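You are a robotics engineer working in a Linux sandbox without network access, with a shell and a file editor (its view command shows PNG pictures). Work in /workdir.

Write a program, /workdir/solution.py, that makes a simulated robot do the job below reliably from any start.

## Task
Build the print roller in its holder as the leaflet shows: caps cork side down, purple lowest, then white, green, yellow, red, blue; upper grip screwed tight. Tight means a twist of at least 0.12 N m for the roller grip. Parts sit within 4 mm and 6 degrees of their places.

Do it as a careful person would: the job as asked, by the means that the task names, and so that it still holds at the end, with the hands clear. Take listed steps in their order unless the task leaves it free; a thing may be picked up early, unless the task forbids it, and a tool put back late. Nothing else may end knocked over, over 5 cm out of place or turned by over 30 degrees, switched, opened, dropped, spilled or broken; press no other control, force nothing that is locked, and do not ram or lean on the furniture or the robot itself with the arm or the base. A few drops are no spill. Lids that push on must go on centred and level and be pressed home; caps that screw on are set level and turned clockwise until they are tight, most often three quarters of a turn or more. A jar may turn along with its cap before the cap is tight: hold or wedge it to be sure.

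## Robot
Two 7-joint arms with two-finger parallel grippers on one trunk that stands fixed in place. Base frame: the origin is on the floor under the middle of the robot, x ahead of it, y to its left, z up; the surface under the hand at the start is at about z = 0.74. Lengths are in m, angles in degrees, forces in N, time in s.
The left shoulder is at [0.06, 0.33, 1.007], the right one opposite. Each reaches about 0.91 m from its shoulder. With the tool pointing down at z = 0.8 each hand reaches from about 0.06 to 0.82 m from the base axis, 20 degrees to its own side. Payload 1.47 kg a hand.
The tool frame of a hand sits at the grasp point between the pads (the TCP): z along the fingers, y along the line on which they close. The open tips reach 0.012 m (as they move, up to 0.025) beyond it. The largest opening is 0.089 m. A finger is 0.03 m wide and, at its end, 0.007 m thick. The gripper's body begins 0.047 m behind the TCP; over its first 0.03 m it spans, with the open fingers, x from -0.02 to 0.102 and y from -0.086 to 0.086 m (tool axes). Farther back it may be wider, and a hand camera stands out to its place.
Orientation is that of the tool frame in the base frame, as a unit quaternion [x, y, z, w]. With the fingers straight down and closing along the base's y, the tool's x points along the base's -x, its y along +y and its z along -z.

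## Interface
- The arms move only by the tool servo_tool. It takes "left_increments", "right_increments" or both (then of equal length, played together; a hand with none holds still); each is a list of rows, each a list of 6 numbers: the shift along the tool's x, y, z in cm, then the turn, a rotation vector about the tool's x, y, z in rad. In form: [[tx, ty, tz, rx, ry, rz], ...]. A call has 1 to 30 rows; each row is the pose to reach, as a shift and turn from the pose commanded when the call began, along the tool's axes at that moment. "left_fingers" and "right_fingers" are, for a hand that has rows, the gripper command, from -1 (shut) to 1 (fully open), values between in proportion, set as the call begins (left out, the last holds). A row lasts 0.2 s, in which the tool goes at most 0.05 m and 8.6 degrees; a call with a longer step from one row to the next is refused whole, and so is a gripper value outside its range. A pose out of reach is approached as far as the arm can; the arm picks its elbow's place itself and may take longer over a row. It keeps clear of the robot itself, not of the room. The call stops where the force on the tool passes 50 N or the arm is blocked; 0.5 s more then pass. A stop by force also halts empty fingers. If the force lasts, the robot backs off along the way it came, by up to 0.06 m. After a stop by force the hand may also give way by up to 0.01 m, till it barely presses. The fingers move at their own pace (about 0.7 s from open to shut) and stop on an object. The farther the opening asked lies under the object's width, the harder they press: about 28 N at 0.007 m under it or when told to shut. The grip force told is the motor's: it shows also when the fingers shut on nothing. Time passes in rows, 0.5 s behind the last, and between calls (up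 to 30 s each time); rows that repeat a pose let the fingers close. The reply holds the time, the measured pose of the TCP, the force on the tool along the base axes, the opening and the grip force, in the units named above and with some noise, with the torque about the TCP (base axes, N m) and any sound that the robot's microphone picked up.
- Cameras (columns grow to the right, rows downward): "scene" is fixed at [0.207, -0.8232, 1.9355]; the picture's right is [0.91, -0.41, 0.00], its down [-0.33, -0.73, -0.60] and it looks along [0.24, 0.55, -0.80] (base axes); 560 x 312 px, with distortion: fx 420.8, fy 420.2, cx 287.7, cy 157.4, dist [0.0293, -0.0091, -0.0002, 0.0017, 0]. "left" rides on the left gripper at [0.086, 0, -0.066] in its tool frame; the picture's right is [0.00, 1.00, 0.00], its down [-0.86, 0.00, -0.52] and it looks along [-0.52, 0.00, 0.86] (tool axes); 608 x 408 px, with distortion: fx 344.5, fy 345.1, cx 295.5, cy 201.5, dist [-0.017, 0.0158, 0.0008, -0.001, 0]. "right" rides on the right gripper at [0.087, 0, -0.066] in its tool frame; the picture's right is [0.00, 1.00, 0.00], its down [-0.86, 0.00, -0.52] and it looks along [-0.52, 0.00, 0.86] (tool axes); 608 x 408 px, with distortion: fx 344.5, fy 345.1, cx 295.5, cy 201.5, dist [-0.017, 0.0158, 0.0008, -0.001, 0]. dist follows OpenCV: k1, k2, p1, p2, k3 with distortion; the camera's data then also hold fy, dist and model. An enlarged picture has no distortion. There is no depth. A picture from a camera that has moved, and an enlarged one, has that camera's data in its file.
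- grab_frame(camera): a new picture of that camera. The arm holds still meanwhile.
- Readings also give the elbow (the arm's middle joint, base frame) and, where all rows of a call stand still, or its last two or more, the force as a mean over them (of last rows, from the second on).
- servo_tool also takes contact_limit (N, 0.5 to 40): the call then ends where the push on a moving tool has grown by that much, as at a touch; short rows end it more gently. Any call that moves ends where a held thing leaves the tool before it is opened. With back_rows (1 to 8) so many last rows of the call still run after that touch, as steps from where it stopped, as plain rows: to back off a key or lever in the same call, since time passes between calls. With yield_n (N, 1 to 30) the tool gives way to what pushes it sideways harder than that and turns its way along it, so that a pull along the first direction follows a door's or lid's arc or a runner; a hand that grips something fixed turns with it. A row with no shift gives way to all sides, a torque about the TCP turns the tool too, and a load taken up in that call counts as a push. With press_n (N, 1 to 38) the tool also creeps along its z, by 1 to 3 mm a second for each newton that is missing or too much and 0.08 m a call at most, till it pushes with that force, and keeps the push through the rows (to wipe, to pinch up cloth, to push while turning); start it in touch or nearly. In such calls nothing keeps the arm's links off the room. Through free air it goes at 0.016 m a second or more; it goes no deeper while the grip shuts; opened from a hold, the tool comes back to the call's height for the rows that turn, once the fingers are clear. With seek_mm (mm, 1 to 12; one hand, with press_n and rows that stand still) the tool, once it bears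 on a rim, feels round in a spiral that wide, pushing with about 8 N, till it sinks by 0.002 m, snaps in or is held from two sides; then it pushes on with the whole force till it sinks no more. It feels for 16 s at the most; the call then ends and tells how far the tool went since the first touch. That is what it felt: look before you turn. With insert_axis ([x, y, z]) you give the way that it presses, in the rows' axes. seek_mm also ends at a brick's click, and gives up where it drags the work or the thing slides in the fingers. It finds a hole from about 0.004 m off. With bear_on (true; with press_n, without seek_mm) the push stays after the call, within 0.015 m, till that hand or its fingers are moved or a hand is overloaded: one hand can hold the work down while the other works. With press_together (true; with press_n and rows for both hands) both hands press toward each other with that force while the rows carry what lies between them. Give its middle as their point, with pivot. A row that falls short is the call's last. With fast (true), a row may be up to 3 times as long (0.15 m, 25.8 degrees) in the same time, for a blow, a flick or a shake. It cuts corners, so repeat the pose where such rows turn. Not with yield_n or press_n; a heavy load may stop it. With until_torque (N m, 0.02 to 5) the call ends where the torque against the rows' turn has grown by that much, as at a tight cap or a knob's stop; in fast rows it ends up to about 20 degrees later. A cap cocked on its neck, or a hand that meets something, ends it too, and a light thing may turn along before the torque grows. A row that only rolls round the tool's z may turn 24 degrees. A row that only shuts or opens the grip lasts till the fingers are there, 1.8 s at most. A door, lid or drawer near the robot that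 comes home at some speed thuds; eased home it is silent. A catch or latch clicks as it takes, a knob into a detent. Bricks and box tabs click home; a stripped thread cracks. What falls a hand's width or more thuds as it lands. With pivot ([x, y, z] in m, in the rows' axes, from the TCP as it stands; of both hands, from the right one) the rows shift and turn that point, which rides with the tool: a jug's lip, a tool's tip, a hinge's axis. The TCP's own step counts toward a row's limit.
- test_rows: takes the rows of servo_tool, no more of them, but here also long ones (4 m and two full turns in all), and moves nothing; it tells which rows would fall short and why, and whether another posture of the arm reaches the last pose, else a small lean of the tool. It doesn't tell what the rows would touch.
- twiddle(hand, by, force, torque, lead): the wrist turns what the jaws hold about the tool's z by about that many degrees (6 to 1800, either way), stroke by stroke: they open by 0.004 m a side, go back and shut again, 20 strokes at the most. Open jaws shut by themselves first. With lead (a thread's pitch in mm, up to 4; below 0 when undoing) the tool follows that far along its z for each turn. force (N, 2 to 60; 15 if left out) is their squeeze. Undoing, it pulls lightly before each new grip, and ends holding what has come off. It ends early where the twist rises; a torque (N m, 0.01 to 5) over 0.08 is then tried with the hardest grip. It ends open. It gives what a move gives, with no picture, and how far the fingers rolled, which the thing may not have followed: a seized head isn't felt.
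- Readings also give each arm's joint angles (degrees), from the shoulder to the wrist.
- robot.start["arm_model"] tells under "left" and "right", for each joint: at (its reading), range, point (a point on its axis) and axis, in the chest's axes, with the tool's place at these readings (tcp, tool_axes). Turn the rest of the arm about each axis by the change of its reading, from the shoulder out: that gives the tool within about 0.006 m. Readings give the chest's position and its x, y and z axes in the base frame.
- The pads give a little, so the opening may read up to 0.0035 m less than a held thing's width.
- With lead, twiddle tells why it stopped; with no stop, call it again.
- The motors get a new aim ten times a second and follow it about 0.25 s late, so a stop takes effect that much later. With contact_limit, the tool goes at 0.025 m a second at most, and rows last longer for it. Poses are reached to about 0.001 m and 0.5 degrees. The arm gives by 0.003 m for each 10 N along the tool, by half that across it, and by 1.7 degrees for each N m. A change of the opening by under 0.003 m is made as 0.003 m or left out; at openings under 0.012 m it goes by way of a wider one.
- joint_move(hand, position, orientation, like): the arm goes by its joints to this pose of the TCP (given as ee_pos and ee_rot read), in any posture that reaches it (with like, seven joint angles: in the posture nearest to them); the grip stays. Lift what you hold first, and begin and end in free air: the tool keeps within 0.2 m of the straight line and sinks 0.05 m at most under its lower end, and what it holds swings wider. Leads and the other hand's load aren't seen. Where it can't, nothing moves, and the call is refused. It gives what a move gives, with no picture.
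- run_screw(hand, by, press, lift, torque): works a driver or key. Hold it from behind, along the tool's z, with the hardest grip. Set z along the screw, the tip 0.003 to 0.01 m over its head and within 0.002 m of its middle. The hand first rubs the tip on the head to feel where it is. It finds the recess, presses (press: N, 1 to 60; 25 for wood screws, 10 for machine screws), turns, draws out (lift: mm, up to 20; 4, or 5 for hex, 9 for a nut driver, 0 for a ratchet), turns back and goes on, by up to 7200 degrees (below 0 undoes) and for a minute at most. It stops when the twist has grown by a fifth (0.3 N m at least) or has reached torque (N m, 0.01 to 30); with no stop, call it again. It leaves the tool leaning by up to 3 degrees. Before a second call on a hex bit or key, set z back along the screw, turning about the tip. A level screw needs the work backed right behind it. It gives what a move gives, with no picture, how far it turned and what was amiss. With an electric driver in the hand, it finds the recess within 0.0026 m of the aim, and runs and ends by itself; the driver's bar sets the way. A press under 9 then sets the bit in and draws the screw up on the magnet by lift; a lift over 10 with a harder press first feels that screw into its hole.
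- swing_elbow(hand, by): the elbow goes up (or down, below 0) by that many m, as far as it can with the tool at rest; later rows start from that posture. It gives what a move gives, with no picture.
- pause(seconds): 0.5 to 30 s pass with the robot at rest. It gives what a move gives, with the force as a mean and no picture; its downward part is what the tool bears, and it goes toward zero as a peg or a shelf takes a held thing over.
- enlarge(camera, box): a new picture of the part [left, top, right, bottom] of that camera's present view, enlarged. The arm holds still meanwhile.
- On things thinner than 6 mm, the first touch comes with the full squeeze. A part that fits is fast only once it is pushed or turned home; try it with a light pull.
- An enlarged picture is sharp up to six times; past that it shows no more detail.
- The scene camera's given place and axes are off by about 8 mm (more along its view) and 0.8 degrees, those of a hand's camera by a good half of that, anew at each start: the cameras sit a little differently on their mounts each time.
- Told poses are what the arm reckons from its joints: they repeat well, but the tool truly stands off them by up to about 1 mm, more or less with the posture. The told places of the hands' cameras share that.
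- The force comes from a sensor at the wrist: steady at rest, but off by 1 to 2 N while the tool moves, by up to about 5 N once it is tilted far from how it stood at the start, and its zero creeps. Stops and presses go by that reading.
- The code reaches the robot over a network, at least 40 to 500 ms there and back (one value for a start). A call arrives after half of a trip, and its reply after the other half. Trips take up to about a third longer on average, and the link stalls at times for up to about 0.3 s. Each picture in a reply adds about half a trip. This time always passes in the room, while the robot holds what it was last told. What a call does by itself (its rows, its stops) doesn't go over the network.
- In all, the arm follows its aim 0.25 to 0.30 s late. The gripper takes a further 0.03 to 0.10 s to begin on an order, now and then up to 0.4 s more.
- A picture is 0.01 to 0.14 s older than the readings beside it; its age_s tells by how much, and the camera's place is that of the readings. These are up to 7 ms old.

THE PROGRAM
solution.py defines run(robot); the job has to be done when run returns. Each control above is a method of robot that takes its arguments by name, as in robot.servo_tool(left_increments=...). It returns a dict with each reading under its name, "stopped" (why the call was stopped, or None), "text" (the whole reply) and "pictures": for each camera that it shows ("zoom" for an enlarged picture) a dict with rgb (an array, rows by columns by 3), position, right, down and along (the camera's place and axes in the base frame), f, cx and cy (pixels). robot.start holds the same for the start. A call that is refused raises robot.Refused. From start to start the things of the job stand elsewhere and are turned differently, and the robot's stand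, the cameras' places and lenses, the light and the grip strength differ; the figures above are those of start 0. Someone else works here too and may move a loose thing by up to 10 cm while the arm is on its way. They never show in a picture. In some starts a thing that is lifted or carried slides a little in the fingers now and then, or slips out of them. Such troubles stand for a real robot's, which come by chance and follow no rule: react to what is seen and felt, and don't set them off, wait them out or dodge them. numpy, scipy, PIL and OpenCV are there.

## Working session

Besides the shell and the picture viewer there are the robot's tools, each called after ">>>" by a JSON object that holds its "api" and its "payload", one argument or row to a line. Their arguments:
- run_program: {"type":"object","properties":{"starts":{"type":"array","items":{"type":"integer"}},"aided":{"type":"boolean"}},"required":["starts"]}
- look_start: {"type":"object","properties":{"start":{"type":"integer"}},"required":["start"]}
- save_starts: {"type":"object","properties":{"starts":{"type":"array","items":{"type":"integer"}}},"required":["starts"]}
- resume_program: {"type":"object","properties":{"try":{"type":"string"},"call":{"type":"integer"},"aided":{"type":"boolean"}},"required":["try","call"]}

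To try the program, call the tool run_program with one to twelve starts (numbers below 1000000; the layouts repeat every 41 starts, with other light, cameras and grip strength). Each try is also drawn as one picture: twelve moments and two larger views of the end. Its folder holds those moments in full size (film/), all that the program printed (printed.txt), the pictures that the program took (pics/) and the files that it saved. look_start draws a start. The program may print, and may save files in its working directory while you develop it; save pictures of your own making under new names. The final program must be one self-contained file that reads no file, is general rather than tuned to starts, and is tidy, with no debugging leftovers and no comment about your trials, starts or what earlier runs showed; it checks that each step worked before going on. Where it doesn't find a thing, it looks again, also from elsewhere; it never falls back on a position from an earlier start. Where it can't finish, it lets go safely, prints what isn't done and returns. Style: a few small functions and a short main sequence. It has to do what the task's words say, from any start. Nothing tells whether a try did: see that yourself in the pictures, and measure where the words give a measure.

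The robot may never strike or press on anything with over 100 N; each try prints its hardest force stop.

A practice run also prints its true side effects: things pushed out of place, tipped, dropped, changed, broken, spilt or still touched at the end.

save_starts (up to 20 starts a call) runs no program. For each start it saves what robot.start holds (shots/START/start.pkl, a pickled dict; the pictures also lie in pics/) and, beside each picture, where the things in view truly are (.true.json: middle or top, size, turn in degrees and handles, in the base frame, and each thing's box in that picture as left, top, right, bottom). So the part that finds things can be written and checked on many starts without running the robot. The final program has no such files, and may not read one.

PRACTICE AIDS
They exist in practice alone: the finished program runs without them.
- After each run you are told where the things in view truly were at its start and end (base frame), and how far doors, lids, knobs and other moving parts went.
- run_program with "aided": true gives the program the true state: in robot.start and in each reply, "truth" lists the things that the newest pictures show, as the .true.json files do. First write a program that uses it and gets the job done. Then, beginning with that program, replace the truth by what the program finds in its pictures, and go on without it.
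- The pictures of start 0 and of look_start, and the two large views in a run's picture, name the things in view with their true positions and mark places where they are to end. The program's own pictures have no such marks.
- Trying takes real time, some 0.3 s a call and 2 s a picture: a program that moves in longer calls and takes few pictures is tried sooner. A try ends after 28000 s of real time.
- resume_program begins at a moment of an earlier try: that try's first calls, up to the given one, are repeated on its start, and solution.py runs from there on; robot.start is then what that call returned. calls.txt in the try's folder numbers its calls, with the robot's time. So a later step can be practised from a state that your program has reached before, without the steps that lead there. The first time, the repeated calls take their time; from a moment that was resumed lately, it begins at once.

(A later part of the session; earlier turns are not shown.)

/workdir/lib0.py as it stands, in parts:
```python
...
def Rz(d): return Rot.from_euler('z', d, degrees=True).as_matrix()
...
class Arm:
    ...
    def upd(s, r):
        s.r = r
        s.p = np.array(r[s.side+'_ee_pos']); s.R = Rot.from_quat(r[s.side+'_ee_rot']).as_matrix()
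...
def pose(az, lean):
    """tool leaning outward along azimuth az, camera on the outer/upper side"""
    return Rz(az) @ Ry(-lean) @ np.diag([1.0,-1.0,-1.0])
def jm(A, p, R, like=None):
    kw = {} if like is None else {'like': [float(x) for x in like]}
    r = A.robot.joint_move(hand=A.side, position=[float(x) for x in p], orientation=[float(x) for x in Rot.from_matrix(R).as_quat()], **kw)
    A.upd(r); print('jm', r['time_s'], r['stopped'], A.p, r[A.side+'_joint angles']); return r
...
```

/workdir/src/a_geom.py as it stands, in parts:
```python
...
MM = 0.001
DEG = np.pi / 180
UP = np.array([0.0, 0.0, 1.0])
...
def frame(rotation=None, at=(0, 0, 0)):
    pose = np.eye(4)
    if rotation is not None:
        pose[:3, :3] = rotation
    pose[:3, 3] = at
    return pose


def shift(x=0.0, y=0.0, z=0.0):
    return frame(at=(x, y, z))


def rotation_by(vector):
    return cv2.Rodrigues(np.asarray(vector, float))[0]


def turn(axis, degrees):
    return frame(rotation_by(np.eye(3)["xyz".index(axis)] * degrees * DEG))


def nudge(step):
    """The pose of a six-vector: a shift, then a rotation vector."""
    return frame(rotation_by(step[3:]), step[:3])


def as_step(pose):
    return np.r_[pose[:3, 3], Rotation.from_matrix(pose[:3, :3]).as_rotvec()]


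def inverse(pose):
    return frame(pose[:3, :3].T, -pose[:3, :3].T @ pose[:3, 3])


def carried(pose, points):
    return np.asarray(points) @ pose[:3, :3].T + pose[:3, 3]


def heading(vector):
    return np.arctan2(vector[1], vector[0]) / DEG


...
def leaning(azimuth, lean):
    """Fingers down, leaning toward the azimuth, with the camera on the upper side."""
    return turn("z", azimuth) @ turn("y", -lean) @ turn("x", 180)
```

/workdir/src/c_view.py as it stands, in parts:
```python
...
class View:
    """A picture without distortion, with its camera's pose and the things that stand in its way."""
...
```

View /workdir/v/a.png

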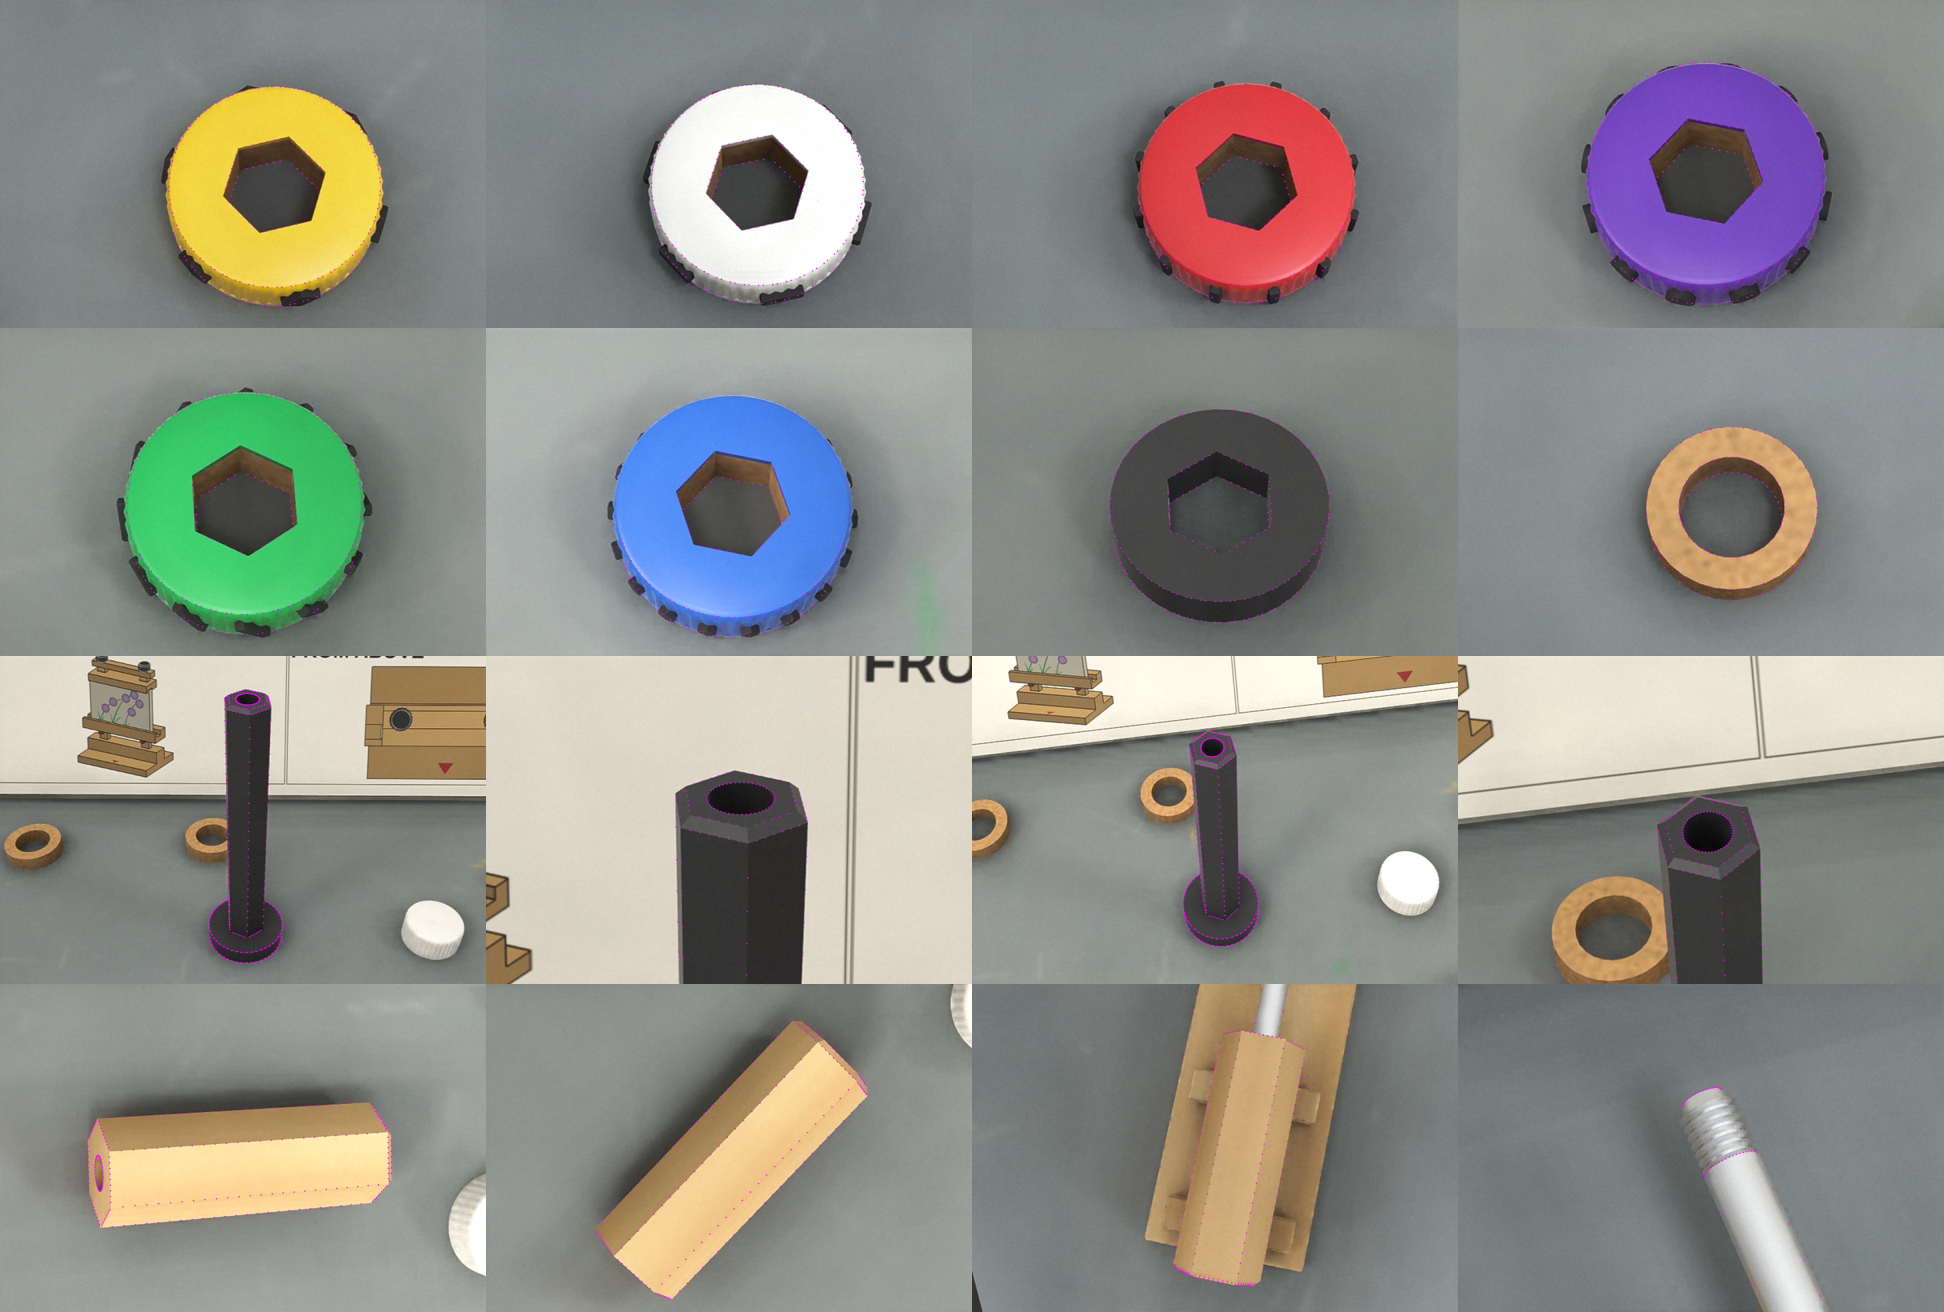

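```bash
cd /workdir; cat lib0.py > solution.py; cat >> solution.py <<'E'
def run(robot):
    np.set_printoptions(suppress=True,linewidth=200)
    L = Arm(robot, 'left'); A = Arm(robot, 'right')
    jm(L, [0.35,0.3,1.05], pose(0,20), [10,0,0,110,0,70,10])
    jm(A, [0.63,0.0,0.97], pose(30,30), [30,20,0,100,0,30,0])
    R0=pose(30,30); p0=np.array([0.63,0,0.97]); Z=Rz(30)
    cmd=np.zeros(3)
    def show(t):
        print(t, np.round(Z.T@(A.p-p0)*1000-cmd,1), np.round(np.degrees(Rot.from_matrix(Z.T@A.R@R0.T@Z).as_rotvec()),1), end=' | ')
    def mv(*pts):
        nonlocal cmd
        rows=[list(R0.T@Z@(np.array(p)-cmd)/10)+[0,0,0] for p in pts]
        A.upd(robot.servo_tool(right_increments=rows)); cmd=np.array(pts[-1],float)
    def wait(s): A.upd(robot.pause(seconds=s))
    show('jm'); wait(2); show('w'); wait(5); show('w'); print()
    for rep in range(2):
      for d in ([20,0,0],[-20,0,0],[0,20,0],[0,-20,0],[0,0,20],[0,0,-20]):
        mv(d); mv([0,0,0]); show(d); wait(1); show('w'); wait(3); show('w'); print()
    print('slow')
    for d in ([20,0,0],[-20,0,0],[0,20,0],[0,-20,0],[0,0,20],[0,0,-20]):
        d=np.array(d); mv(d); mv(*[d*f for f in (0.5,0.3,0.2,0.1,0.05,0)]); show(d); wait(2); show('w'); print()
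    print('offset then vertical')
    for o in (0,0.3,0.6,0.9,1.2,0.9,0.6,0.3,0):
        mv([o,o,15]); mv([o,o,5],[o,o,0]); show(o); mv([o,o,-2],[o,o,-4]); show(o);  mv([o,o,-6],[o,o,-8]); show(o); print()
    print('offset then diagonal')
    for o in (0,0.3,0.6,0.9,1.2,0.9,0.6,0.3,0):
        mv([o-6,o-6,12]); mv([o-2,o-2,4],[o,o,0]); show(o); mv([o,o,-2],[o,o,-4]); show(o); print()
    print('dither')
    for o in (0,0.3,0.6,0.9,1.2,0.9,0.6,0.3,0):
        mv(*[[o+a*np.cos(k*1.6),o+a*np.sin(k*1.6),a*np.sin(k*2.3)] for k,a in enumerate(np.linspace(4,0,14))]); show(o); 
    print('\nramp y')
    for o in np.r_[np.arange(0,3,0.3),np.arange(3,-0.1,-0.3)]:
        mv([0,o,0]); print(np.round(Z.T@(A.p-p0)*1000,1),end='')
    print('\nramp x')
    for o in np.r_[np.arange(0,3,0.3),np.arange(3,-0.1,-0.3)]:
        mv([o,0,0]); print(np.round(Z.T@(A.p-p0)*1000,1),end='')
E
```

```text
(no output)
```

>>> {"api": "run_program", "payload": {
  "starts": [0],
  "aided": true
}}

```text
start 0: the program ran to its end; ended at 277 s after 184 calls; force stops 0; side effects: none; picture: runs/007_start0/film.png
truly, at the start (base frame, m): roller axle middle [0.689, 0.174, 0.763], turned -172.0 degrees; roller core middle [0.74, -0.429, 0.804], turned -24.0 degrees; violet print cap middle [0.608, -0.146, 0.746], turned 178.0 degrees; cork ring middle [0.585, -0.209, 0.744], turned -7.0 degrees; white print cap middle [0.528, 0.395, 0.746], turned -57.0 degrees; cork ring middle [0.702, 0.414, 0.744], turned 147.0 degrees; green print cap middle [0.711, -0.215, 0.746], turned 104.0 degrees; cork ring middle [0.801, -0.308, 0.744], turned 147.0 degrees; yellow print cap middle [0.514, 0.152, 0.746], turned -117.0 degrees; cork ring middle [0.48, 0.249, 0.744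], turned 12.0 degrees; red print cap middle [0.68, 0.29, 0.746], turned 93.0 degrees; cork ring middle [0.807, -0.41, 0.744], turned -110.0 degrees; blue print cap middle [0.537, -0.362, 0.746], turned 179.0 degrees; end disc middle [0.751, -0.023, 0.744], turned -7.0 degrees; roller grip middle [0.614, -0.44, 0.751], turned -76.0 degrees; axle rest middle [0.669, 0.171, 0.749], turned -82.0 degrees
truly, at the end (base frame, m): roller axle middle [0.689, 0.174, 0.763], turned -172.0 degrees; roller core middle [0.74, -0.429, 0.804], turned -24.0 degrees; violet print cap middle [0.608, -0.146, 0.746], turned 178.0 degrees; cork ring middle [0.585, -0.209, 0.744], turned -7.0 degrees; white print cap middle [0.528, 0.395, 0.746], turned -57.0 degrees; cork ring middle [0.702, 0.414, 0.744], turned 147.0 degrees; green print cap middle [0.711, -0.215, 0.746], turned 104.0 degrees; cork ring middle [0.801, -0.308, 0.744], turned 147.0 degrees; yellow print cap middle [0.514, 0.152, 0.746], turned -117.0 degrees; cork ring middle [0.48, 0.249, 0.744], turned 12.0 degrees; red print cap middle [0.68, 0.29, 0.746], turned 93.0 degrees; cork ring middle [0.807, -0.41, 0.744], turned -110.0 degrees; blue print cap middle [0.537, -0.362, 0.746], turned 179.0 degrees; end disc middle [0.751, -0.023, 0.744], turned -7.0 degrees; roller grip middle [0.614, -0.44, 0.751], turned -76.0 degrees; axle rest middle [0.669, 0.171, 0.749], turned -82.0 degrees
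0.1] | 
0.9 [ 0.2  0.3 -0.3] [-0.1  0.1  0.1] | 0.9 [ 0.2  0.2 -0.3] [-0.1  0.1  0.1] | 0.9 [ 0.1  0.1 -0.8] [-0.1  0.1  0.1] | 
1.2 [-0.3 -0.1 -0.9] [-0.1  0.1  0.1] | 1.2 [ 0.  -0.3 -0.5] [-0.1  0.1  0.1] | 1.2 [ 0.1  0.3 -0.8] [-0.1  0.1  0.1] | 
0.9 [ 0.2  0.3 -0.5] [-0.1  0.1  0.1] | 0.9 [ 0.2  0.3 -0.6] [-0.1  0.1  0.1] | 0.9 [ 0.2  0.4 -0.8] [-0.1  0.1  0.1] | 
0.6 [-0.1  0.4 -0.7] [-0.1  0.1  0.1] | 0.6 [ 0.2  0.3 -0.6] [-0.1  0.1  0.1] | 0.6 [-0.   0.2 -1.2] [-0.1  0.1  0.1] | 
0.3 [ 0.1  0.3 -0.7] [-0.1  0.1  0.1] | 0.3 [-0.   0.4 -0.9] [-0.1  0.1  0.1] | 0.3 [-0.   0.2 -0.9] [-0.1  0.1  0.1] | 
0 [ 0.1  0.5 -0.2] [-0.1  0.1  0.1] | 0 [ 0.4  0.  -0.3] [-0.1  0.1  0.1] | 0 [ 0.6  0.  -0.3] [-0.1  0.1  0.1] | 
offset then diagonal
0 [ 0.9 -0.3  0.2] [-0.1  0.1  0.1] | 0 [ 0.7 -0.3  0.1] [-0.1  0.1  0.1] | 
0.3 [0.5 0.1 0. ] [-0.1  0.1  0.1] | 0.3 [ 0.7  0.4 -0.3] [-0.1  0.1  0.1] | 
0.6 [ 0.4  0.3 -0.5] [-0.1  0.1  0.1] | 0.6 [ 0.7  0.2 -0.3] [-0.1  0.1  0.1] | 
0.9 [ 1.1 -0.1 -0.1] [-0.1  0.1  0.1] | 0.9 [ 1.  -0.  -0.3] [-0.1  0.1  0.1] | 
1.2 [ 0.5  0.4 -0.5] [-0.1  0.1  0.1] | 1.2 [0.5 0.4 0.1] [-0.1  0.1  0.1] | 
0.9 [ 0.9 -0.1 -0.2] [-0.2  0.1  0.1] | 0.9 [ 0.8  0.1 -0.6] [-0.1  0.1  0.1] | 
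0.6 [ 0.6  0.1 -0.4] [-0.2  0.1  0.1] | 0.6 [ 1.   0.1 -0.4] [-0.1  0.1  0.1] | 
0.3 [ 0.7  0.5 -0.3] [-0.2  0.1  0.1] | 0.3 [-0.2 -0.  -1.1] [-0.1  0.1  0.1] | 
0 [ 0.3 -0.4 -0.5] [-0.1  0.1  0.1] | 0 [ 0.3 -0.2 -0.7] [-0.1  0.1  0.1] | 
dither
0 [ 0.5 -0.1 -0.6] [-0.1  0.1  0.1] | 0.3 [ 0.3 -0.3 -0.7] [-0.1  0.1  0.1] | 0.6 [ 0.9  0.2 -0.4] [-0.1  0.1  0.1] | 0.9 [ 0.5 -0.2 -0.3] [-0.1  0.1  0.1] | 1.2 [ 0.3 -0.4  0. ] [-0.1  0.1  0.1] | 0.9 [ 0.4 -0.1 -0.1] [-0.1  0.1  0.1] | 0.6 [ 0.9  0.5 -0.4] [-0.1  0.1  0.1] | 0.3 [ 0.3 -0.2 -0.4] [-0.1  0.1  0.1] | 0 [ 0.5 -0.4 -0.6] [-0.1  0.1  0.1] | 
ramp y
[ 0.6 -0.4 -0.6][ 0.6 -0.4 -0.6][ 0.6 -0.4 -0.6][ 0.7  1.3 -0.5][ 0.6  1.3 -0.6][ 0.6  1.3 -0.6][ 0.6  1.3 -0.6][ 0.2  2.1 -0.6][ 0.2  2.  -0.6][ 0.9  2.6 -0.4][ 0.9  2.5 -0.5][ 0.9  2.5 -0.5][ 0.9  2.5 -0.4][-0.1  1.9 -0.8][-0.   2.  -0.6][ 0.9  1.1 -0.3][ 0.8  1.2 -0.5][ 0.9  1.2 -0.4][ 0.8  1.2 -0.5][ 0.5 -0.4 -0.5][ 0.6 -0.2 -0.4]
ramp x
[ 0.6 -0.2 -0.5][ 0.6 -0.2 -0.4][ 1.5  0.3 -0.4][ 1.5  0.2 -0.6][ 1.5  0.2 -0.5][ 2.  -0.7 -0.5][ 2.9 -0.   0.6][ 3.  -0.1  0.4][ 3.  -0.1  0.5][ 3.  -0.1  0.4][ 3.9 -0.2  0.1][ 3.8 -0.2  0.1][2.6 0.1 0.4][2.6 0.  0.2][2.6 0.  0.2][2.6 0.  0.2][2.6 0.  0.2][ 1.   0.3 -0.7][ 1.   0.3 -0.7][ 1.   0.3 -0.7][ 1.   0.3 -0.7]
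```

```bash
cd /workdir; head -42 runs/007_start0/printed.txt | sed 's/  */ /g'
```

```text
jm 4.0 None [0.3499 0.2998 1.0499] [8.4, -55.7, -0.5, 151.8, -3.4, 64.2, 9.3]
jm 7.5 None [0.6299 0.0005 0.9697] [25.9, 18.2, 4.6, 105.1, -3.0, 26.9, 2.2]
jm [ 0.2 0.5 -0.3] [0. 0.1 0. ] | w [-0.1 0.3 0.1] [0. 0.1 0.1] | w [-0.1 0.3 0.1] [0. 0.1 0.1] | 
[20, 0, 0] [-0.3 0.5 -0.6] [0. 0.1 0.1] | w [ 0.1 0.3 -0.1] [0. 0.1 0.1] | w [ 0.1 0.3 -0.1] [0. 0.1 0.1] | 
[-20, 0, 0] [ 0.4 -0. 0.3] [0. 0.1 0.1] | w [0.1 0. 0. ] [0. 0.1 0.1] | w [ 0.1 0. -0.1] [0. 0.1 0.1] | 
[0, 20, 0] [-0.1 -0.6 0.1] [-0.1 0. 0.1] | w [-0. -0.1 0.2] [0. 0.1 0.1] | w [-0. -0.1 0.2] [0. 0.1 0.1] | 
[0, -20, 0] [ 0.2 -1.5 -0.2] [0. 0.1 0.1] | w [ 0.2 -1.3 0. ] [0. 0.1 0.1] | w [ 0.2 -1.3 0. ] [0. 0.1 0.1] | 
[0, 0, 20] [0.1 0.4 0.1] [-0.1 0. 0.1] | w [0.1 0.4 0.1] [0. 0.1 0.1] | w [0.1 0.4 0.1] [0. 0.1 0.1] | 
[0, 0, -20] [-0.4 0.5 -1.1] [-0.1 0.1 0.1] | w [ 0.1 -0.2 -0.1] [0. 0.1 0.1] | w [ 0. -0.1 -0.1] [0. 0.1 0.1] | 
[20, 0, 0] [-0.4 0.3 -0.6] [0. 0.1 0.1] | w [ 0. 0.2 -0.1] [0. 0.1 0.1] | w [ 0. 0.2 -0.1] [0. 0.1 0.1] | 
[-20, 0, 0] [ 0.1 0.2 -0.6] [-0.1 0.1 0.1] | w [-0.3 0.1 -0.6] [0. 0.1 0.1] | w [-0.3 0.1 -0.6] [0. 0.1 0.1] | 
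[0, 20, 0] [-0.7 0.4 0. ] [-0. 0.1 0.2] | w [-0.2 -0.7 0. ] [-0.1 0.2 0.2] | w [-0.2 -0.7 0. ] [-0.1 0.2 0.2] | 
[0, -20, 0] [ 0.2 -0.2 0. ] [-0. 0.1 0.2] | w [ 0.1 -0.8 -0.1] [-0. 0.1 0.2] | w [ 0.1 -0.8 -0.1] [-0. 0.1 0.2] | 
[0, 0, 20] [ 0. -0.9 -0.6] [-0. 0.1 0.2] | w [ 0.1 -1.1 -0.3] [-0. 0.1 0.2] | w [ 0.1 -1.1 -0.3] [-0. 0.1 0.2] | 
[0, 0, -20] [-0. -0.8 -0.1] [-0. 0.1 0.2] | w [-0. -0.8 -0.1] [-0. 0.1 0.2] | w [-0. -0.8 -0.1] [-0. 0.1 0.2] | 
slow
[20 0 0] [ 0.1 -0.5 -0.7] [-0. 0.1 0.2] | w [ 0.2 -0.3 -0.5] [-0. 0.1 0.2] | 
[-20 0 0] [ 0. 0.1 -0.4] [-0. 0.1 0.2] | w [-0.1 0. -0.4] [-0. 0.1 0.2] | 
[ 0 20 0] [ 0.5 0.3 -0.6] [-0. 0.1 0.2] | w [ 0.4 0.5 -0.7] [-0. 0.1 0.2] | 
[ 0 -20 0] [ 0.3 -0.1 -0.6] [-0.1 0.2 0.2] | w [ 0.1 -0.2 -0.5] [-0.1 0.2 0.2] | 
[ 0 0 20] [-0.1 0.3 -0.3] [-0.1 0.2 0.2] | w [ 0. 0.2 -0.2] [-0.1 0.2 0.2] | 
[ 0 0 -20] [ 0.1 0. -0.4] [-0.1 0.1 0.1] | w [ 0.1 -0. -0.5] [-0.1 0.1 0.1] | 
offset then vertical
0 [-0.3 -0.3 -0.5] [-0.1 0.1 0.1] | 0 [-0. -0.1 -0.7] [-0.1 0.1 0.1] | 0 [ 0.2 -0.3 -0.8] [-0.1 0.1 0.1] | 
0.3 [-0.3 0.1 -0.5] [-0.1 0.1 0.1] | 0.3 [-0.3 0.1 -0.3] [-0.1 0.1 0.1] | 0.3 [-0.3 0.1 -0.8] [-0.1 0.1 0.1] | 
0.6 [ 0.2 0.2 -0.6] [-0.1 0.1 0.1] | 0.6 [ 0.2 -0.2 -0.7] [-0.1 0.1 0.1] | 0.6 [ 0.1 0. -1. ] [-0.1 0.1 0.1] | 
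0.9 [ 0.2 0.3 -0.3] [-0.1 0.1 0.1] | 0.9 [ 0.2 0.2 -0.3] [-0.1 0.1 0.1] | 0.9 [ 0.1 0.1 -0.8] [-0.1 0.1 0.1] | 
1.2 [-0.3 -0.1 -0.9] [-0.1 0.1 0.1] | 1.2 [ 0. -0.3 -0.5] [-0.1 0.1 0.1] | 1.2 [ 0.1 0.3 -0.8] [-0.1 0.1 0.1] | 
0.9 [ 0.2 0.3 -0.5] [-0.1 0.1 0.1] | 0.9 [ 0.2 0.3 -0.6] [-0.1 0.1 0.1] | 0.9 [ 0.2 0.4 -0.8] [-0.1 0.1 0.1] | 
0.6 [-0.1 0.4 -0.7] [-0.1 0.1 0.1] | 0.6 [ 0.2 0.3 -0.6] [-0.1 0.1 0.1] | 0.6 [-0. 0.2 -1.2] [-0.1 0.1 0.1] | 
0.3 [ 0.1 0.3 -0.7] [-0.1 0.1 0.1] | 0.3 [-0. 0.4 -0.9] [-0.1 0.1 0.1] | 0.3 [-0. 0.2 -0.9] [-0.1 0.1 0.1] | 
0 [ 0.1 0.5 -0.2] [-0.1 0.1 0.1] | 0 [ 0.4 0. -0.3] [-0.1 0.1 0.1] | 0 [ 0.6 0. -0.3] [-0.1 0.1 0.1] | 
offset then diagonal
0 [ 0.9 -0.3 0.2] [-0.1 0.1 0.1] | 0 [ 0.7 -0.3 0.1] [-0.1 0.1 0.1] | 
0.3 [0.5 0.1 0. ] [-0.1 0.1 0.1] | 0.3 [ 0.7 0.4 -0.3] [-0.1 0.1 0.1] | 
0.6 [ 0.4 0.3 -0.5] [-0.1 0.1 0.1] | 0.6 [ 0.7 0.2 -0.3] [-0.1 0.1 0.1] | 
0.9 [ 1.1 -0.1 -0.1] [-0.1 0.1 0.1] | 0.9 [ 1. -0. -0.3] [-0.1 0.1 0.1] | 
1.2 [ 0.5 0.4 -0.5] [-0.1 0.1 0.1] | 1.2 [0.5 0.4 0.1] [-0.1 0.1 0.1] | 
0.9 [ 0.9 -0.1 -0.2] [-0.2 0.1 0.1] | 0.9 [ 0.8 0.1 -0.6] [-0.1 0.1 0.1] | 
0.6 [ 0.6 0.1 -0.4] [-0.2 0.1 0.1] | 0.6 [ 1. 0.1 -0.4] [-0.1 0.1 0.1] | 
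0.3 [ 0.7 0.5 -0.3] [-0.2 0.1 0.1] | 0.3 [-0.2 -0. -1.1] [-0.1 0.1 0.1] | 
0 [ 0.3 -0.4 -0.5] [-0.1 0.1 0.1] | 0 [ 0.3 -0.2 -0.7] [-0.1 0.1 0.1] | 
```

```bash
cd /workdir; cat > src/b_shape.py <<'E'

# ---------------------------------------------------------------- shapes (drawn in mm)

def polygon(radius, corners):
    angles = np.arange(corners) * 2 * np.pi / corners
    return radius * MM * np.column_stack([np.cos(angles), np.sin(angles)])


def circle(diameter):
    return polygon(diameter / 2, 48)


def hexagon(across_flats):
    return polygon(across_flats / np.sqrt(3), 6)


def rectangle(x0, x1, y0, y1):
    return np.array([[x0, y0], [x1, y0], [x1, y1], [x0, y1]]) * MM


class Prism:
    """A convex outline drawn up along z, with or without a hole through it."""

    def __init__(self, outline, low, high, hole=None):
        self.outline, self.low, self.high = outline, low * MM, high * MM
        self.hole = None if hole is None else Prism(hole, low, high)
        sides = np.roll(outline, -1, 0) - outline
        normals = np.column_stack([sides[:, 1], -sides[:, 0], 0 * sides[:, 0]])
        normals /= np.linalg.norm(normals, axis=1, keepdims=True)
        self.limits = np.r_[(normals[:, :2] * outline).sum(1), self.high, -self.low]
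        self.normals = np.vstack([normals, UP, -UP])

    def crossed(self, starts, ways):
        """The share of each ray that runs through material."""
        rate = ways @ self.normals.T + 1e-12
        reach = (self.limits - starts @ self.normals.T) / rate
        share = np.where(rate > 0, reach, 1).min(1).clip(max=1) - np.where(rate < 0, reach, 0).max(1)
        return share.clip(0) - (self.hole.crossed(starts, ways) if self.hole else 0)

    def distance(self, points):
        beyond = points @ self.normals.T - self.limits
        aside, along = beyond[:, :-2].max(1), beyond[:, -2:].max(1)
        return np.hypot(aside.clip(0), along.clip(0)) + np.maximum(aside, along).clip(max=0)

    def long_edges(self, eye):
        corners = self.outline
        if len(corners) > 6:
            radius = np.linalg.norm(corners[0])
            aside = np.arccos(radius / max(radius, np.linalg.norm(eye[:2])))
            angles = heading(eye) * DEG + np.array([-aside, aside])
            corners = radius * np.column_stack([np.cos(angles), np.sin(angles)])
        long = self.high - self.low > 15 * MM
        return [(np.r_[c, self.low], np.r_[c, self.high]) for c in corners if long]


class Shape:
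    """Prisms along z, and the rims (outline, z) that show as edges on them."""

    def __init__(self, prisms, rims=()):
        self.prisms = [Prism(*prism) for prism in prisms]
        self.rims = [np.column_stack([outline, np.full(len(outline), z * MM)]) for outline, z in rims]

    def distance(self, points):
        return np.min([prism.distance(points) for prism in self.prisms], 0)

    def hides(self, points, eye):
        ways = eye - points
        crossed = np.max([prism.crossed(points, ways) for prism in self.prisms], 0)
        return crossed * np.linalg.norm(ways, axis=1) > 0.3 * MM

    def edges(self, eye):
        """Points on the edges that show from the eye, and their directions."""
        lines = [line for rim in self.rims for line in zip(rim, np.roll(rim, -1, 0))]
        lines += [line for prism in self.prisms for line in prism.long_edges(eye)]
        first, last = np.array(lines).transpose(1, 0, 2)
        lengths = np.linalg.norm(last - first, axis=1)
        counts = np.clip(np.round(lengths / (1.2 * MM)), 1, 24).astype(int)
        line = np.repeat(np.arange(len(counts)), counts)
        share = np.concatenate([(np.arange(n) + 1) / (n + 1) for n in counts])
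        points = first[line] + share[:, None] * (last - first)[line]
        shown = ~self.hides(points, eye)
        return points[shown], ((last - first) / lengths[:, None])[line][shown]


def box(x0, x1, y0, y1, z0, z1):
    return Shape([(rectangle(x0, x1, y0, y1), z0, z1)])


def washer(outline, hole, height):
    return Shape([(outline, 0, height, hole)], itertools.product([outline, hole], [0, height]))


PLATE = rectangle(-40, 40, -60, 60)
HOLDER = Shape([(PLATE, 0, 8), (circle(52.2), 8, 45.6, hexagon(22.7))],
               [(PLATE, 0), (PLATE, 8), (circle(52.2), 8), (circle(52.2), 45.7), (hexagon(22.7), 45.2)])
AXLE = Shape([(hexagon(22.1), 1.2, 70), (circle(7.6), 70, 199), (circle(7), 199, 208)],
             [(hexagon(22.1), 1.2), (hexagon(22.1), 70), (circle(7.6), 70), (circle(5.5), 209)])
CORE = Shape([(circle(36.1), 0, 8), (hexagon(16), 8, 127.7), (hexagon(13.4), 127.7, 129)],
             [(circle(36.1), 0), (circle(36.1), 8), (hexagon(16), 8), (hexagon(16), 127.7),
              (hexagon(13.4), 129), (circle(8.6), 129)])
CAP = Shape([(circle(40.2), 0, 2, hexagon(16.75)), (circle(38.7), 2, 11.7, hexagon(16.75))],
            [(circle(40.2), 0), (circle(38.7), 11.7), (hexagon(16.75), 0), (hexagon(16.75), 12)])
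RING = washer(circle(31.1), circle(19.25), 8)
DISC = washer(circle(36.2), hexagon(16.8), 8)
GRIP = Shape([(hexagon(22.1), 0, 68.6), (hexagon(19.1), 68.6, 70.1)],
             [(hexagon(22.1), 0), (circle(8.4), 0), (hexagon(22.1), 68.6), (hexagon(19.1), 70.1)])

E
cat > src/d_arm.py <<'E'

# ---------------------------------------------------------------- the arms

class Trouble(Exception):
    """A step did not work."""


HOME = np.array([10, -35, 0, 130, 0, 65, 0]) * DEG
CAMERA = shift(0.086, 0, -0.066) @ turn("y", -31.1) @ turn("z", 90)
FULL_OPENING = 0.089


def tip_length(opening):
    """How far the finger tips reach beyond the TCP; they swing forward as they close."""
    return np.sqrt(0.054 ** 2 - ((opening - 0.018) / 2) ** 2) - 0.029


def finger_shape(opening):
    gap, tip = opening / 2 / MM, tip_length(opening) / MM
    blocks = [(15.5, 0, 7.5, tip - 45, tip + 0.5), (9, 7, 13, tip - 45, tip - 7), (11, 2, 40, -70, tip - 38)]
    return Shape([(rectangle(-half, half, *sorted([side * (gap + inner), side * (gap + outer)])), low, high)
                  for half, inner, outer, low, high in blocks for side in (-1, 1)])


def hand_balls(opening):
    """Balls (x, y, z, radius) that cover the hand, in the tool frame."""
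    gap, tip = opening / 2 / MM, tip_length(opening) / MM
    half = [(x, gap + 4, tip - back, 4.5) for x in (-10.5, 0, 10.5) for back in (4.5, 14, 26, 38)]
    half += [(0, gap + 8, tip - 24, 9), (0, gap + 10, tip - 44, 13), (0, gap + 28, -66, 18),
             (0, 30, -70, 25), (0, 22, -100, 32), (0, 14, -130, 38)]
    middle = [(0, 0, -70, 25), (-40, 0, -83, 21), (-40, 0, -103, 21), (88, 0, -68, 22), (66, 0, -85, 11),
              (48, 0, -98, 11), (0, 0, -165, 55), (0, 0, -210, 52), (0, 0, -250, 52)]
    return np.array(half + [(x, -y, z, radius) for x, y, z, radius in half] + middle) * MM


def placed(pose, balls):
    return np.column_stack([carried(pose, balls[:, :3]), balls[:, 3]])


class Chain:
    """An arm's kinematics, from the model that the robot tells."""

    def __init__(self, start, side):
        model = start["arm_model"][side]
        chest = frame(np.array(start["chest axes"]).T, start["chest position"])
        self.zero, self.range = np.array(model["at"]) * DEG, np.array(model["range"]) * DEG
        self.points = carried(chest, model["point"])
        self.axes = np.array(model["axis"]) @ chest[:3, :3].T
        self.axes /= np.linalg.norm(self.axes, axis=1, keepdims=True)
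        self.tool = chest @ frame(np.array(model["tool_axes"]).T, model["tcp"])
        self.shoulder = self.points[0]

    def forward(self, joints):
        """The tool's pose, and each joint's point and axis."""
        pose, points, axes = np.eye(4), [], []
        for point, axis, angle in zip(self.points, self.axes, joints - self.zero):
            points.append(pose[:3, :3] @ point + pose[:3, 3])
            axes.append(pose[:3, :3] @ axis)
            swing = rotation_by(axis * angle)
            pose = pose @ frame(swing, point - swing @ point)
        return pose @ self.tool, np.array(points), np.array(axes)

    def solve(self, target, joints, ease=0.0):
        """Joints near the given ones that reach the target, or None. Ease draws them to a plain posture."""
        low, high = self.range[:, 0] + 6 * DEG, self.range[:, 1] - 6 * DEG
        low[3] = 27 * DEG
        for count in range(60):
            pose, points, axes = self.forward(joints)
            miss = np.r_[target[:3, 3] - pose[:3, 3], 0.2 * cv2.Rodrigues(target[:3, :3] @ pose[:3, :3].T)[0][:, 0]]
            easing = ease if count < 25 else 0.0
            if not easing and np.linalg.norm(miss) < 0.2 * MM:
                return joints
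            rates = np.vstack([np.cross(axes, pose[:3, 3] - points).T, 0.2 * axes.T])
            back = rates.T @ np.linalg.inv(rates @ rates.T + 1e-5 * np.eye(6))
            pull = -easing * joints * [0.3, 0, 1, 0, 0.3, 0, 0.1]
            change = back @ miss + pull - back @ (rates @ pull)
            joints = np.clip(joints + change * min(1, 0.3 / np.abs(change).max()), low, high)
        return None

    def postures(self, target):
        """Elbow-up postures that reach the target, the plainest first."""
        way = target[:3, 3] - 0.247 * target[:3, 2] - self.shoulder
        if np.linalg.norm(way) > 0.725:
            return
        swing = heading(way) * self.axes[0, 2]
        for roll, bend in ((0, 30), (80, 50), (-80, 50), (140, 60), (-140, 60)):
            seed = np.array([swing, 15, 0, 110, roll, bend, 0]) * DEG
            pose, _, axes = self.forward(seed)
            twist = np.arctan2(np.cross(pose[:3, 1], target[:3, 1]) @ axes[6], pose[:3, 1] @ target[:3, 1])
            seed[6] = np.clip(twist, -160 * DEG, 160 * DEG)
            joints = self.solve(target, seed, ease=0.3)
            if joints is not None and abs(joints[2]) < 75 * DEG and abs(joints[0]) < 110 * DEG:
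                yield joints

    def balls(self, joints, hand):
        """Balls that cover the forearm and the hand."""
        pose, points, _ = self.forward(joints)
        forearm = np.column_stack([np.linspace(points[3], points[5], 6), np.linspace(0.075, 0.06, 6)])
        return np.vstack([forearm, placed(pose, hand)])


class Arm:
    """One arm with its hand and camera; it keeps the last readings and the pose last commanded."""

    def __init__(self, robot, side):
        self.robot, self.side = robot, side
        self.chain = Chain(robot.start, side)
        self.mount_error = np.eye(4)
        self.load = np.zeros((0, 4))
        self.note(robot.start)

    def note(self, reply, aim=None):
        def read(name):
            return np.array(reply[f"{self.side}_{name}"], float)

        self.pose = frame(Rotation.from_quat(read("ee_rot")).as_matrix(), read("ee_pos"))
        self.joints, self.opening = read("joint angles") * DEG, float(read("opening"))
        self.force, self.moment = read("ft_force"), read("moment")
        arrived = aim is not None and not reply["stopped"] and self.gap_to(aim) < 3 * MM
        self.aim = aim if arrived else self.pose
        return reply

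    def gap_to(self, target):
        step = as_step(inverse(self.pose) @ target)
        return np.linalg.norm(step[:3]) + 0.08 * np.linalg.norm(step[3:])

    def balls(self, joints):
        return self.chain.balls(joints, np.vstack([hand_balls(self.opening), self.load]))

    def play(self, poses, opening=None, **options):
        """One call through these poses; returns why it stopped, or None."""
        rows = [as_step(inverse(self.aim) @ pose) * [100, 100, 100, 1, 1, 1] for pose in poses]
        options[f"{self.side}_increments"] = np.array(rows).tolist()
        if opening is not None:
            options[f"{self.side}_fingers"] = float(np.clip(2 * opening / FULL_OPENING - 1, -1, 1))
        return self.note(self.robot.servo_tool(**options), poses[-1])["stopped"]

    def slide(self, target, pace=0.03, **options):
        """Moves the tool in a straight line, by pace a row; returns why it stopped, or None."""
        start, step = self.aim, as_step(inverse(self.aim) @ target)
        count = int(max(np.linalg.norm(step[:3]) / pace, np.linalg.norm(step[3:]) / (6 * DEG))) + 1
        poses = [start @ nudge(step * (k + 1) / count) for k in range(count)]
        for first in range(0, count, 30):
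            stopped = self.play(poses[first:first + 30], **options)
            if stopped:
                return stopped
        return None

    def set_fingers(self, opening):
        self.play([self.aim] * 2, opening)

    def swing(self, joints):
        """Goes by the joints to a posture; returns why it stopped, or None."""
        target = self.chain.forward(joints)[0]
        reply = self.robot.joint_move(hand=self.side, position=target[:3, 3].tolist(), like=(joints / DEG).tolist(),
                                      orientation=Rotation.from_matrix(target[:3, :3]).as_quat().tolist())
        return self.note(reply, target)["stopped"]

    def look(self, at=None):
        """A picture from the hand's camera, enlarged on the balls (x, y, z, radius) if any are given."""
        if at is None:
            picture = self.robot.grab_frame(camera=self.side)["pictures"][self.side]
        else:
            picture = self.robot.enlarge(camera=self.side, box=self.box_round(np.array(at)))["pictures"]["zoom"]
        view = View(picture, self.mount_error)
        view.tool = view.told @ inverse(self.mount)
        view.screens.append((finger_shape(self.opening), view.tool))
        return view

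    def box_round(self, balls):
        picture = self.robot.start["pictures"][self.side]
        size = np.array(picture["rgb"].shape[1::-1])
        local = carried(inverse(self.pose @ self.mount @ self.mount_error), balls[:, :3])
        pixels = np.array([picture["cx"], picture["cy"]]) + picture["f"] * local[:, :2] / local[:, 2:]
        radii = picture["f"] * balls[:, 3:] / local[:, 2:]
        low, high = (pixels - radii).min(0), (pixels + radii).max(0)
        half = size * np.clip(((high - low) / size).max(), 1 / 6, 0.98) / 2
        middle = np.clip((low + high) / 2, half, size - half)
        return [int(edge) for edge in np.r_[middle - half, middle + half]]

E
sed -i 's/        self.mount_error = np.eye(4)/        self.mount, self.mount_error = CAMERA, np.eye(4)/' src/d_arm.py
cat src/a_geom.py src/b_shape.py src/c_view.py src/d_arm.py > vis.py
cat > t3.py <<'E'
from vis import *
import pickle,time
np.set_printoptions(precision=3,suppress=True,linewidth=160)
st=pickle.load(open('shots/0/start.pkl','rb'))
print(CAMERA)
for side,s in (('left',1),('right',-1)):
    c=Chain(st,side); print(c.forward(HOME)[0][:3,3],c.axes[0])
    for P,az,lean in (((0.46,0.3,1.09),0,31),((0.68,0.3,1.09),0,31),((0.56,0.03,1.09),0,31),((0.56,0.03,1.09),-28,31),((0.59,0.05,0.87),-28,70),((0.59,0.05,0.87),-28,90),((0.59,0.05,0.87),-88,70),((0.59,0.05,1.0),-28,110),((0.638,0.005,1.0),-28,0),((0.89,0.49,0.767),11,45),((0.35,0.15,0.767),-30,40),((0.35,0.15,0.767),-30,15),((0.6,0.15,0.767),150,0)):
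        t=time.time(); T=shift(P[0],P[1]*s,P[2])@leaning(az*s,lean)
        r=[np.round(q/DEG).astype(int).tolist() for q in c.postures(T)]
        if side=='left': print(P,az,lean,r[:3],len(r),round(time.time()-t,2))
E
python3 t3.py
```

```text
[[ 0.    -0.856 -0.517  0.086]
 [ 1.     0.     0.     0.   ]
 [ 0.    -0.517  0.856 -0.066]
 [ 0.     0.     0.     1.   ]]
[0.433 0.264 1.119] [ 0.  0. -1.]
(0.46, 0.3, 1.09) 0 31 [[3, -39, 2, 142, -2, 45, 6], [2, -39, 3, 142, -1, 45, 5], [4, -39, 1, 142, -2, 45, 6]] 5 0.02
(0.68, 0.3, 1.09) 0 31 [[3, 5, 1, 103, -3, 41, 5], [3, 5, 1, 103, -3, 41, 5], [3, 5, 1, 103, -3, 41, 5]] 5 0.02
(0.56, 0.03, 1.09) 0 31 [[29, 1, 8, 105, -24, 50, 48], [29, 1, 8, 105, -24, 50, 48], [28, 1, 8, 105, -24, 50, 48]] 5 0.02
(0.56, 0.03, 1.09) -28 31 [[24, -2, 7, 111, -2, 40, 5], [24, -2, 7, 111, -2, 40, 5], [24, -2, 7, 111, -2, 40, 5]] 5 0.02
(0.59, 0.05, 0.87) -28 70 [[23, 37, 6, 135, 1, -62, -4]] 1 0.04
(0.59, 0.05, 0.87) -28 90 [[23, 55, 5, 125, -2, -89, -4]] 1 0.04
(0.59, 0.05, 0.87) -88 70 [[0, 33, 10, 109, 81, 64, -138], [0, 33, 10, 109, 81, 64, -138], [-1, 33, 11, 109, 81, 63, -138]] 4 0.03
(0.59, 0.05, 1.0) -28 110 [] 0 0.05
(0.638, 0.005, 1.0) -28 0 [[28, 44, 3, 47, -2, 88, 2], [28, 44, 3, 47, -2, 88, 2], [28, 44, 3, 47, -2, 88, 2]] 5 0.02
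(0.89, 0.49, 0.767) 11 45 [[-11, 75, -1, 52, 1, 8, -1], [-9, 75, -3, 52, 8, 8, -5], [-12, 75, 2, 52, -5, 8, 3]] 3 0.03
(0.35, 0.15, 0.767) -30 40 [] 0 0.05
(0.35, 0.15, 0.767) -30 15 [[22, -1, 7, 167, -10, -1, 10], [22, -1, 7, 167, -10, -1, 10], [22, -1, 7, 167, -10, -1, 10]] 5 0.02
(0.6, 0.15, 0.767) 150 0 [[21, 34, -3, 104, 3, 41, 167], [21, 34, -3, 104, 3, 41, 167], [22, 34, -4, 104, 4, 41, 166]] 3 0.03
[ 0.433 -0.264  1.118] [0. 0. 1.]
```

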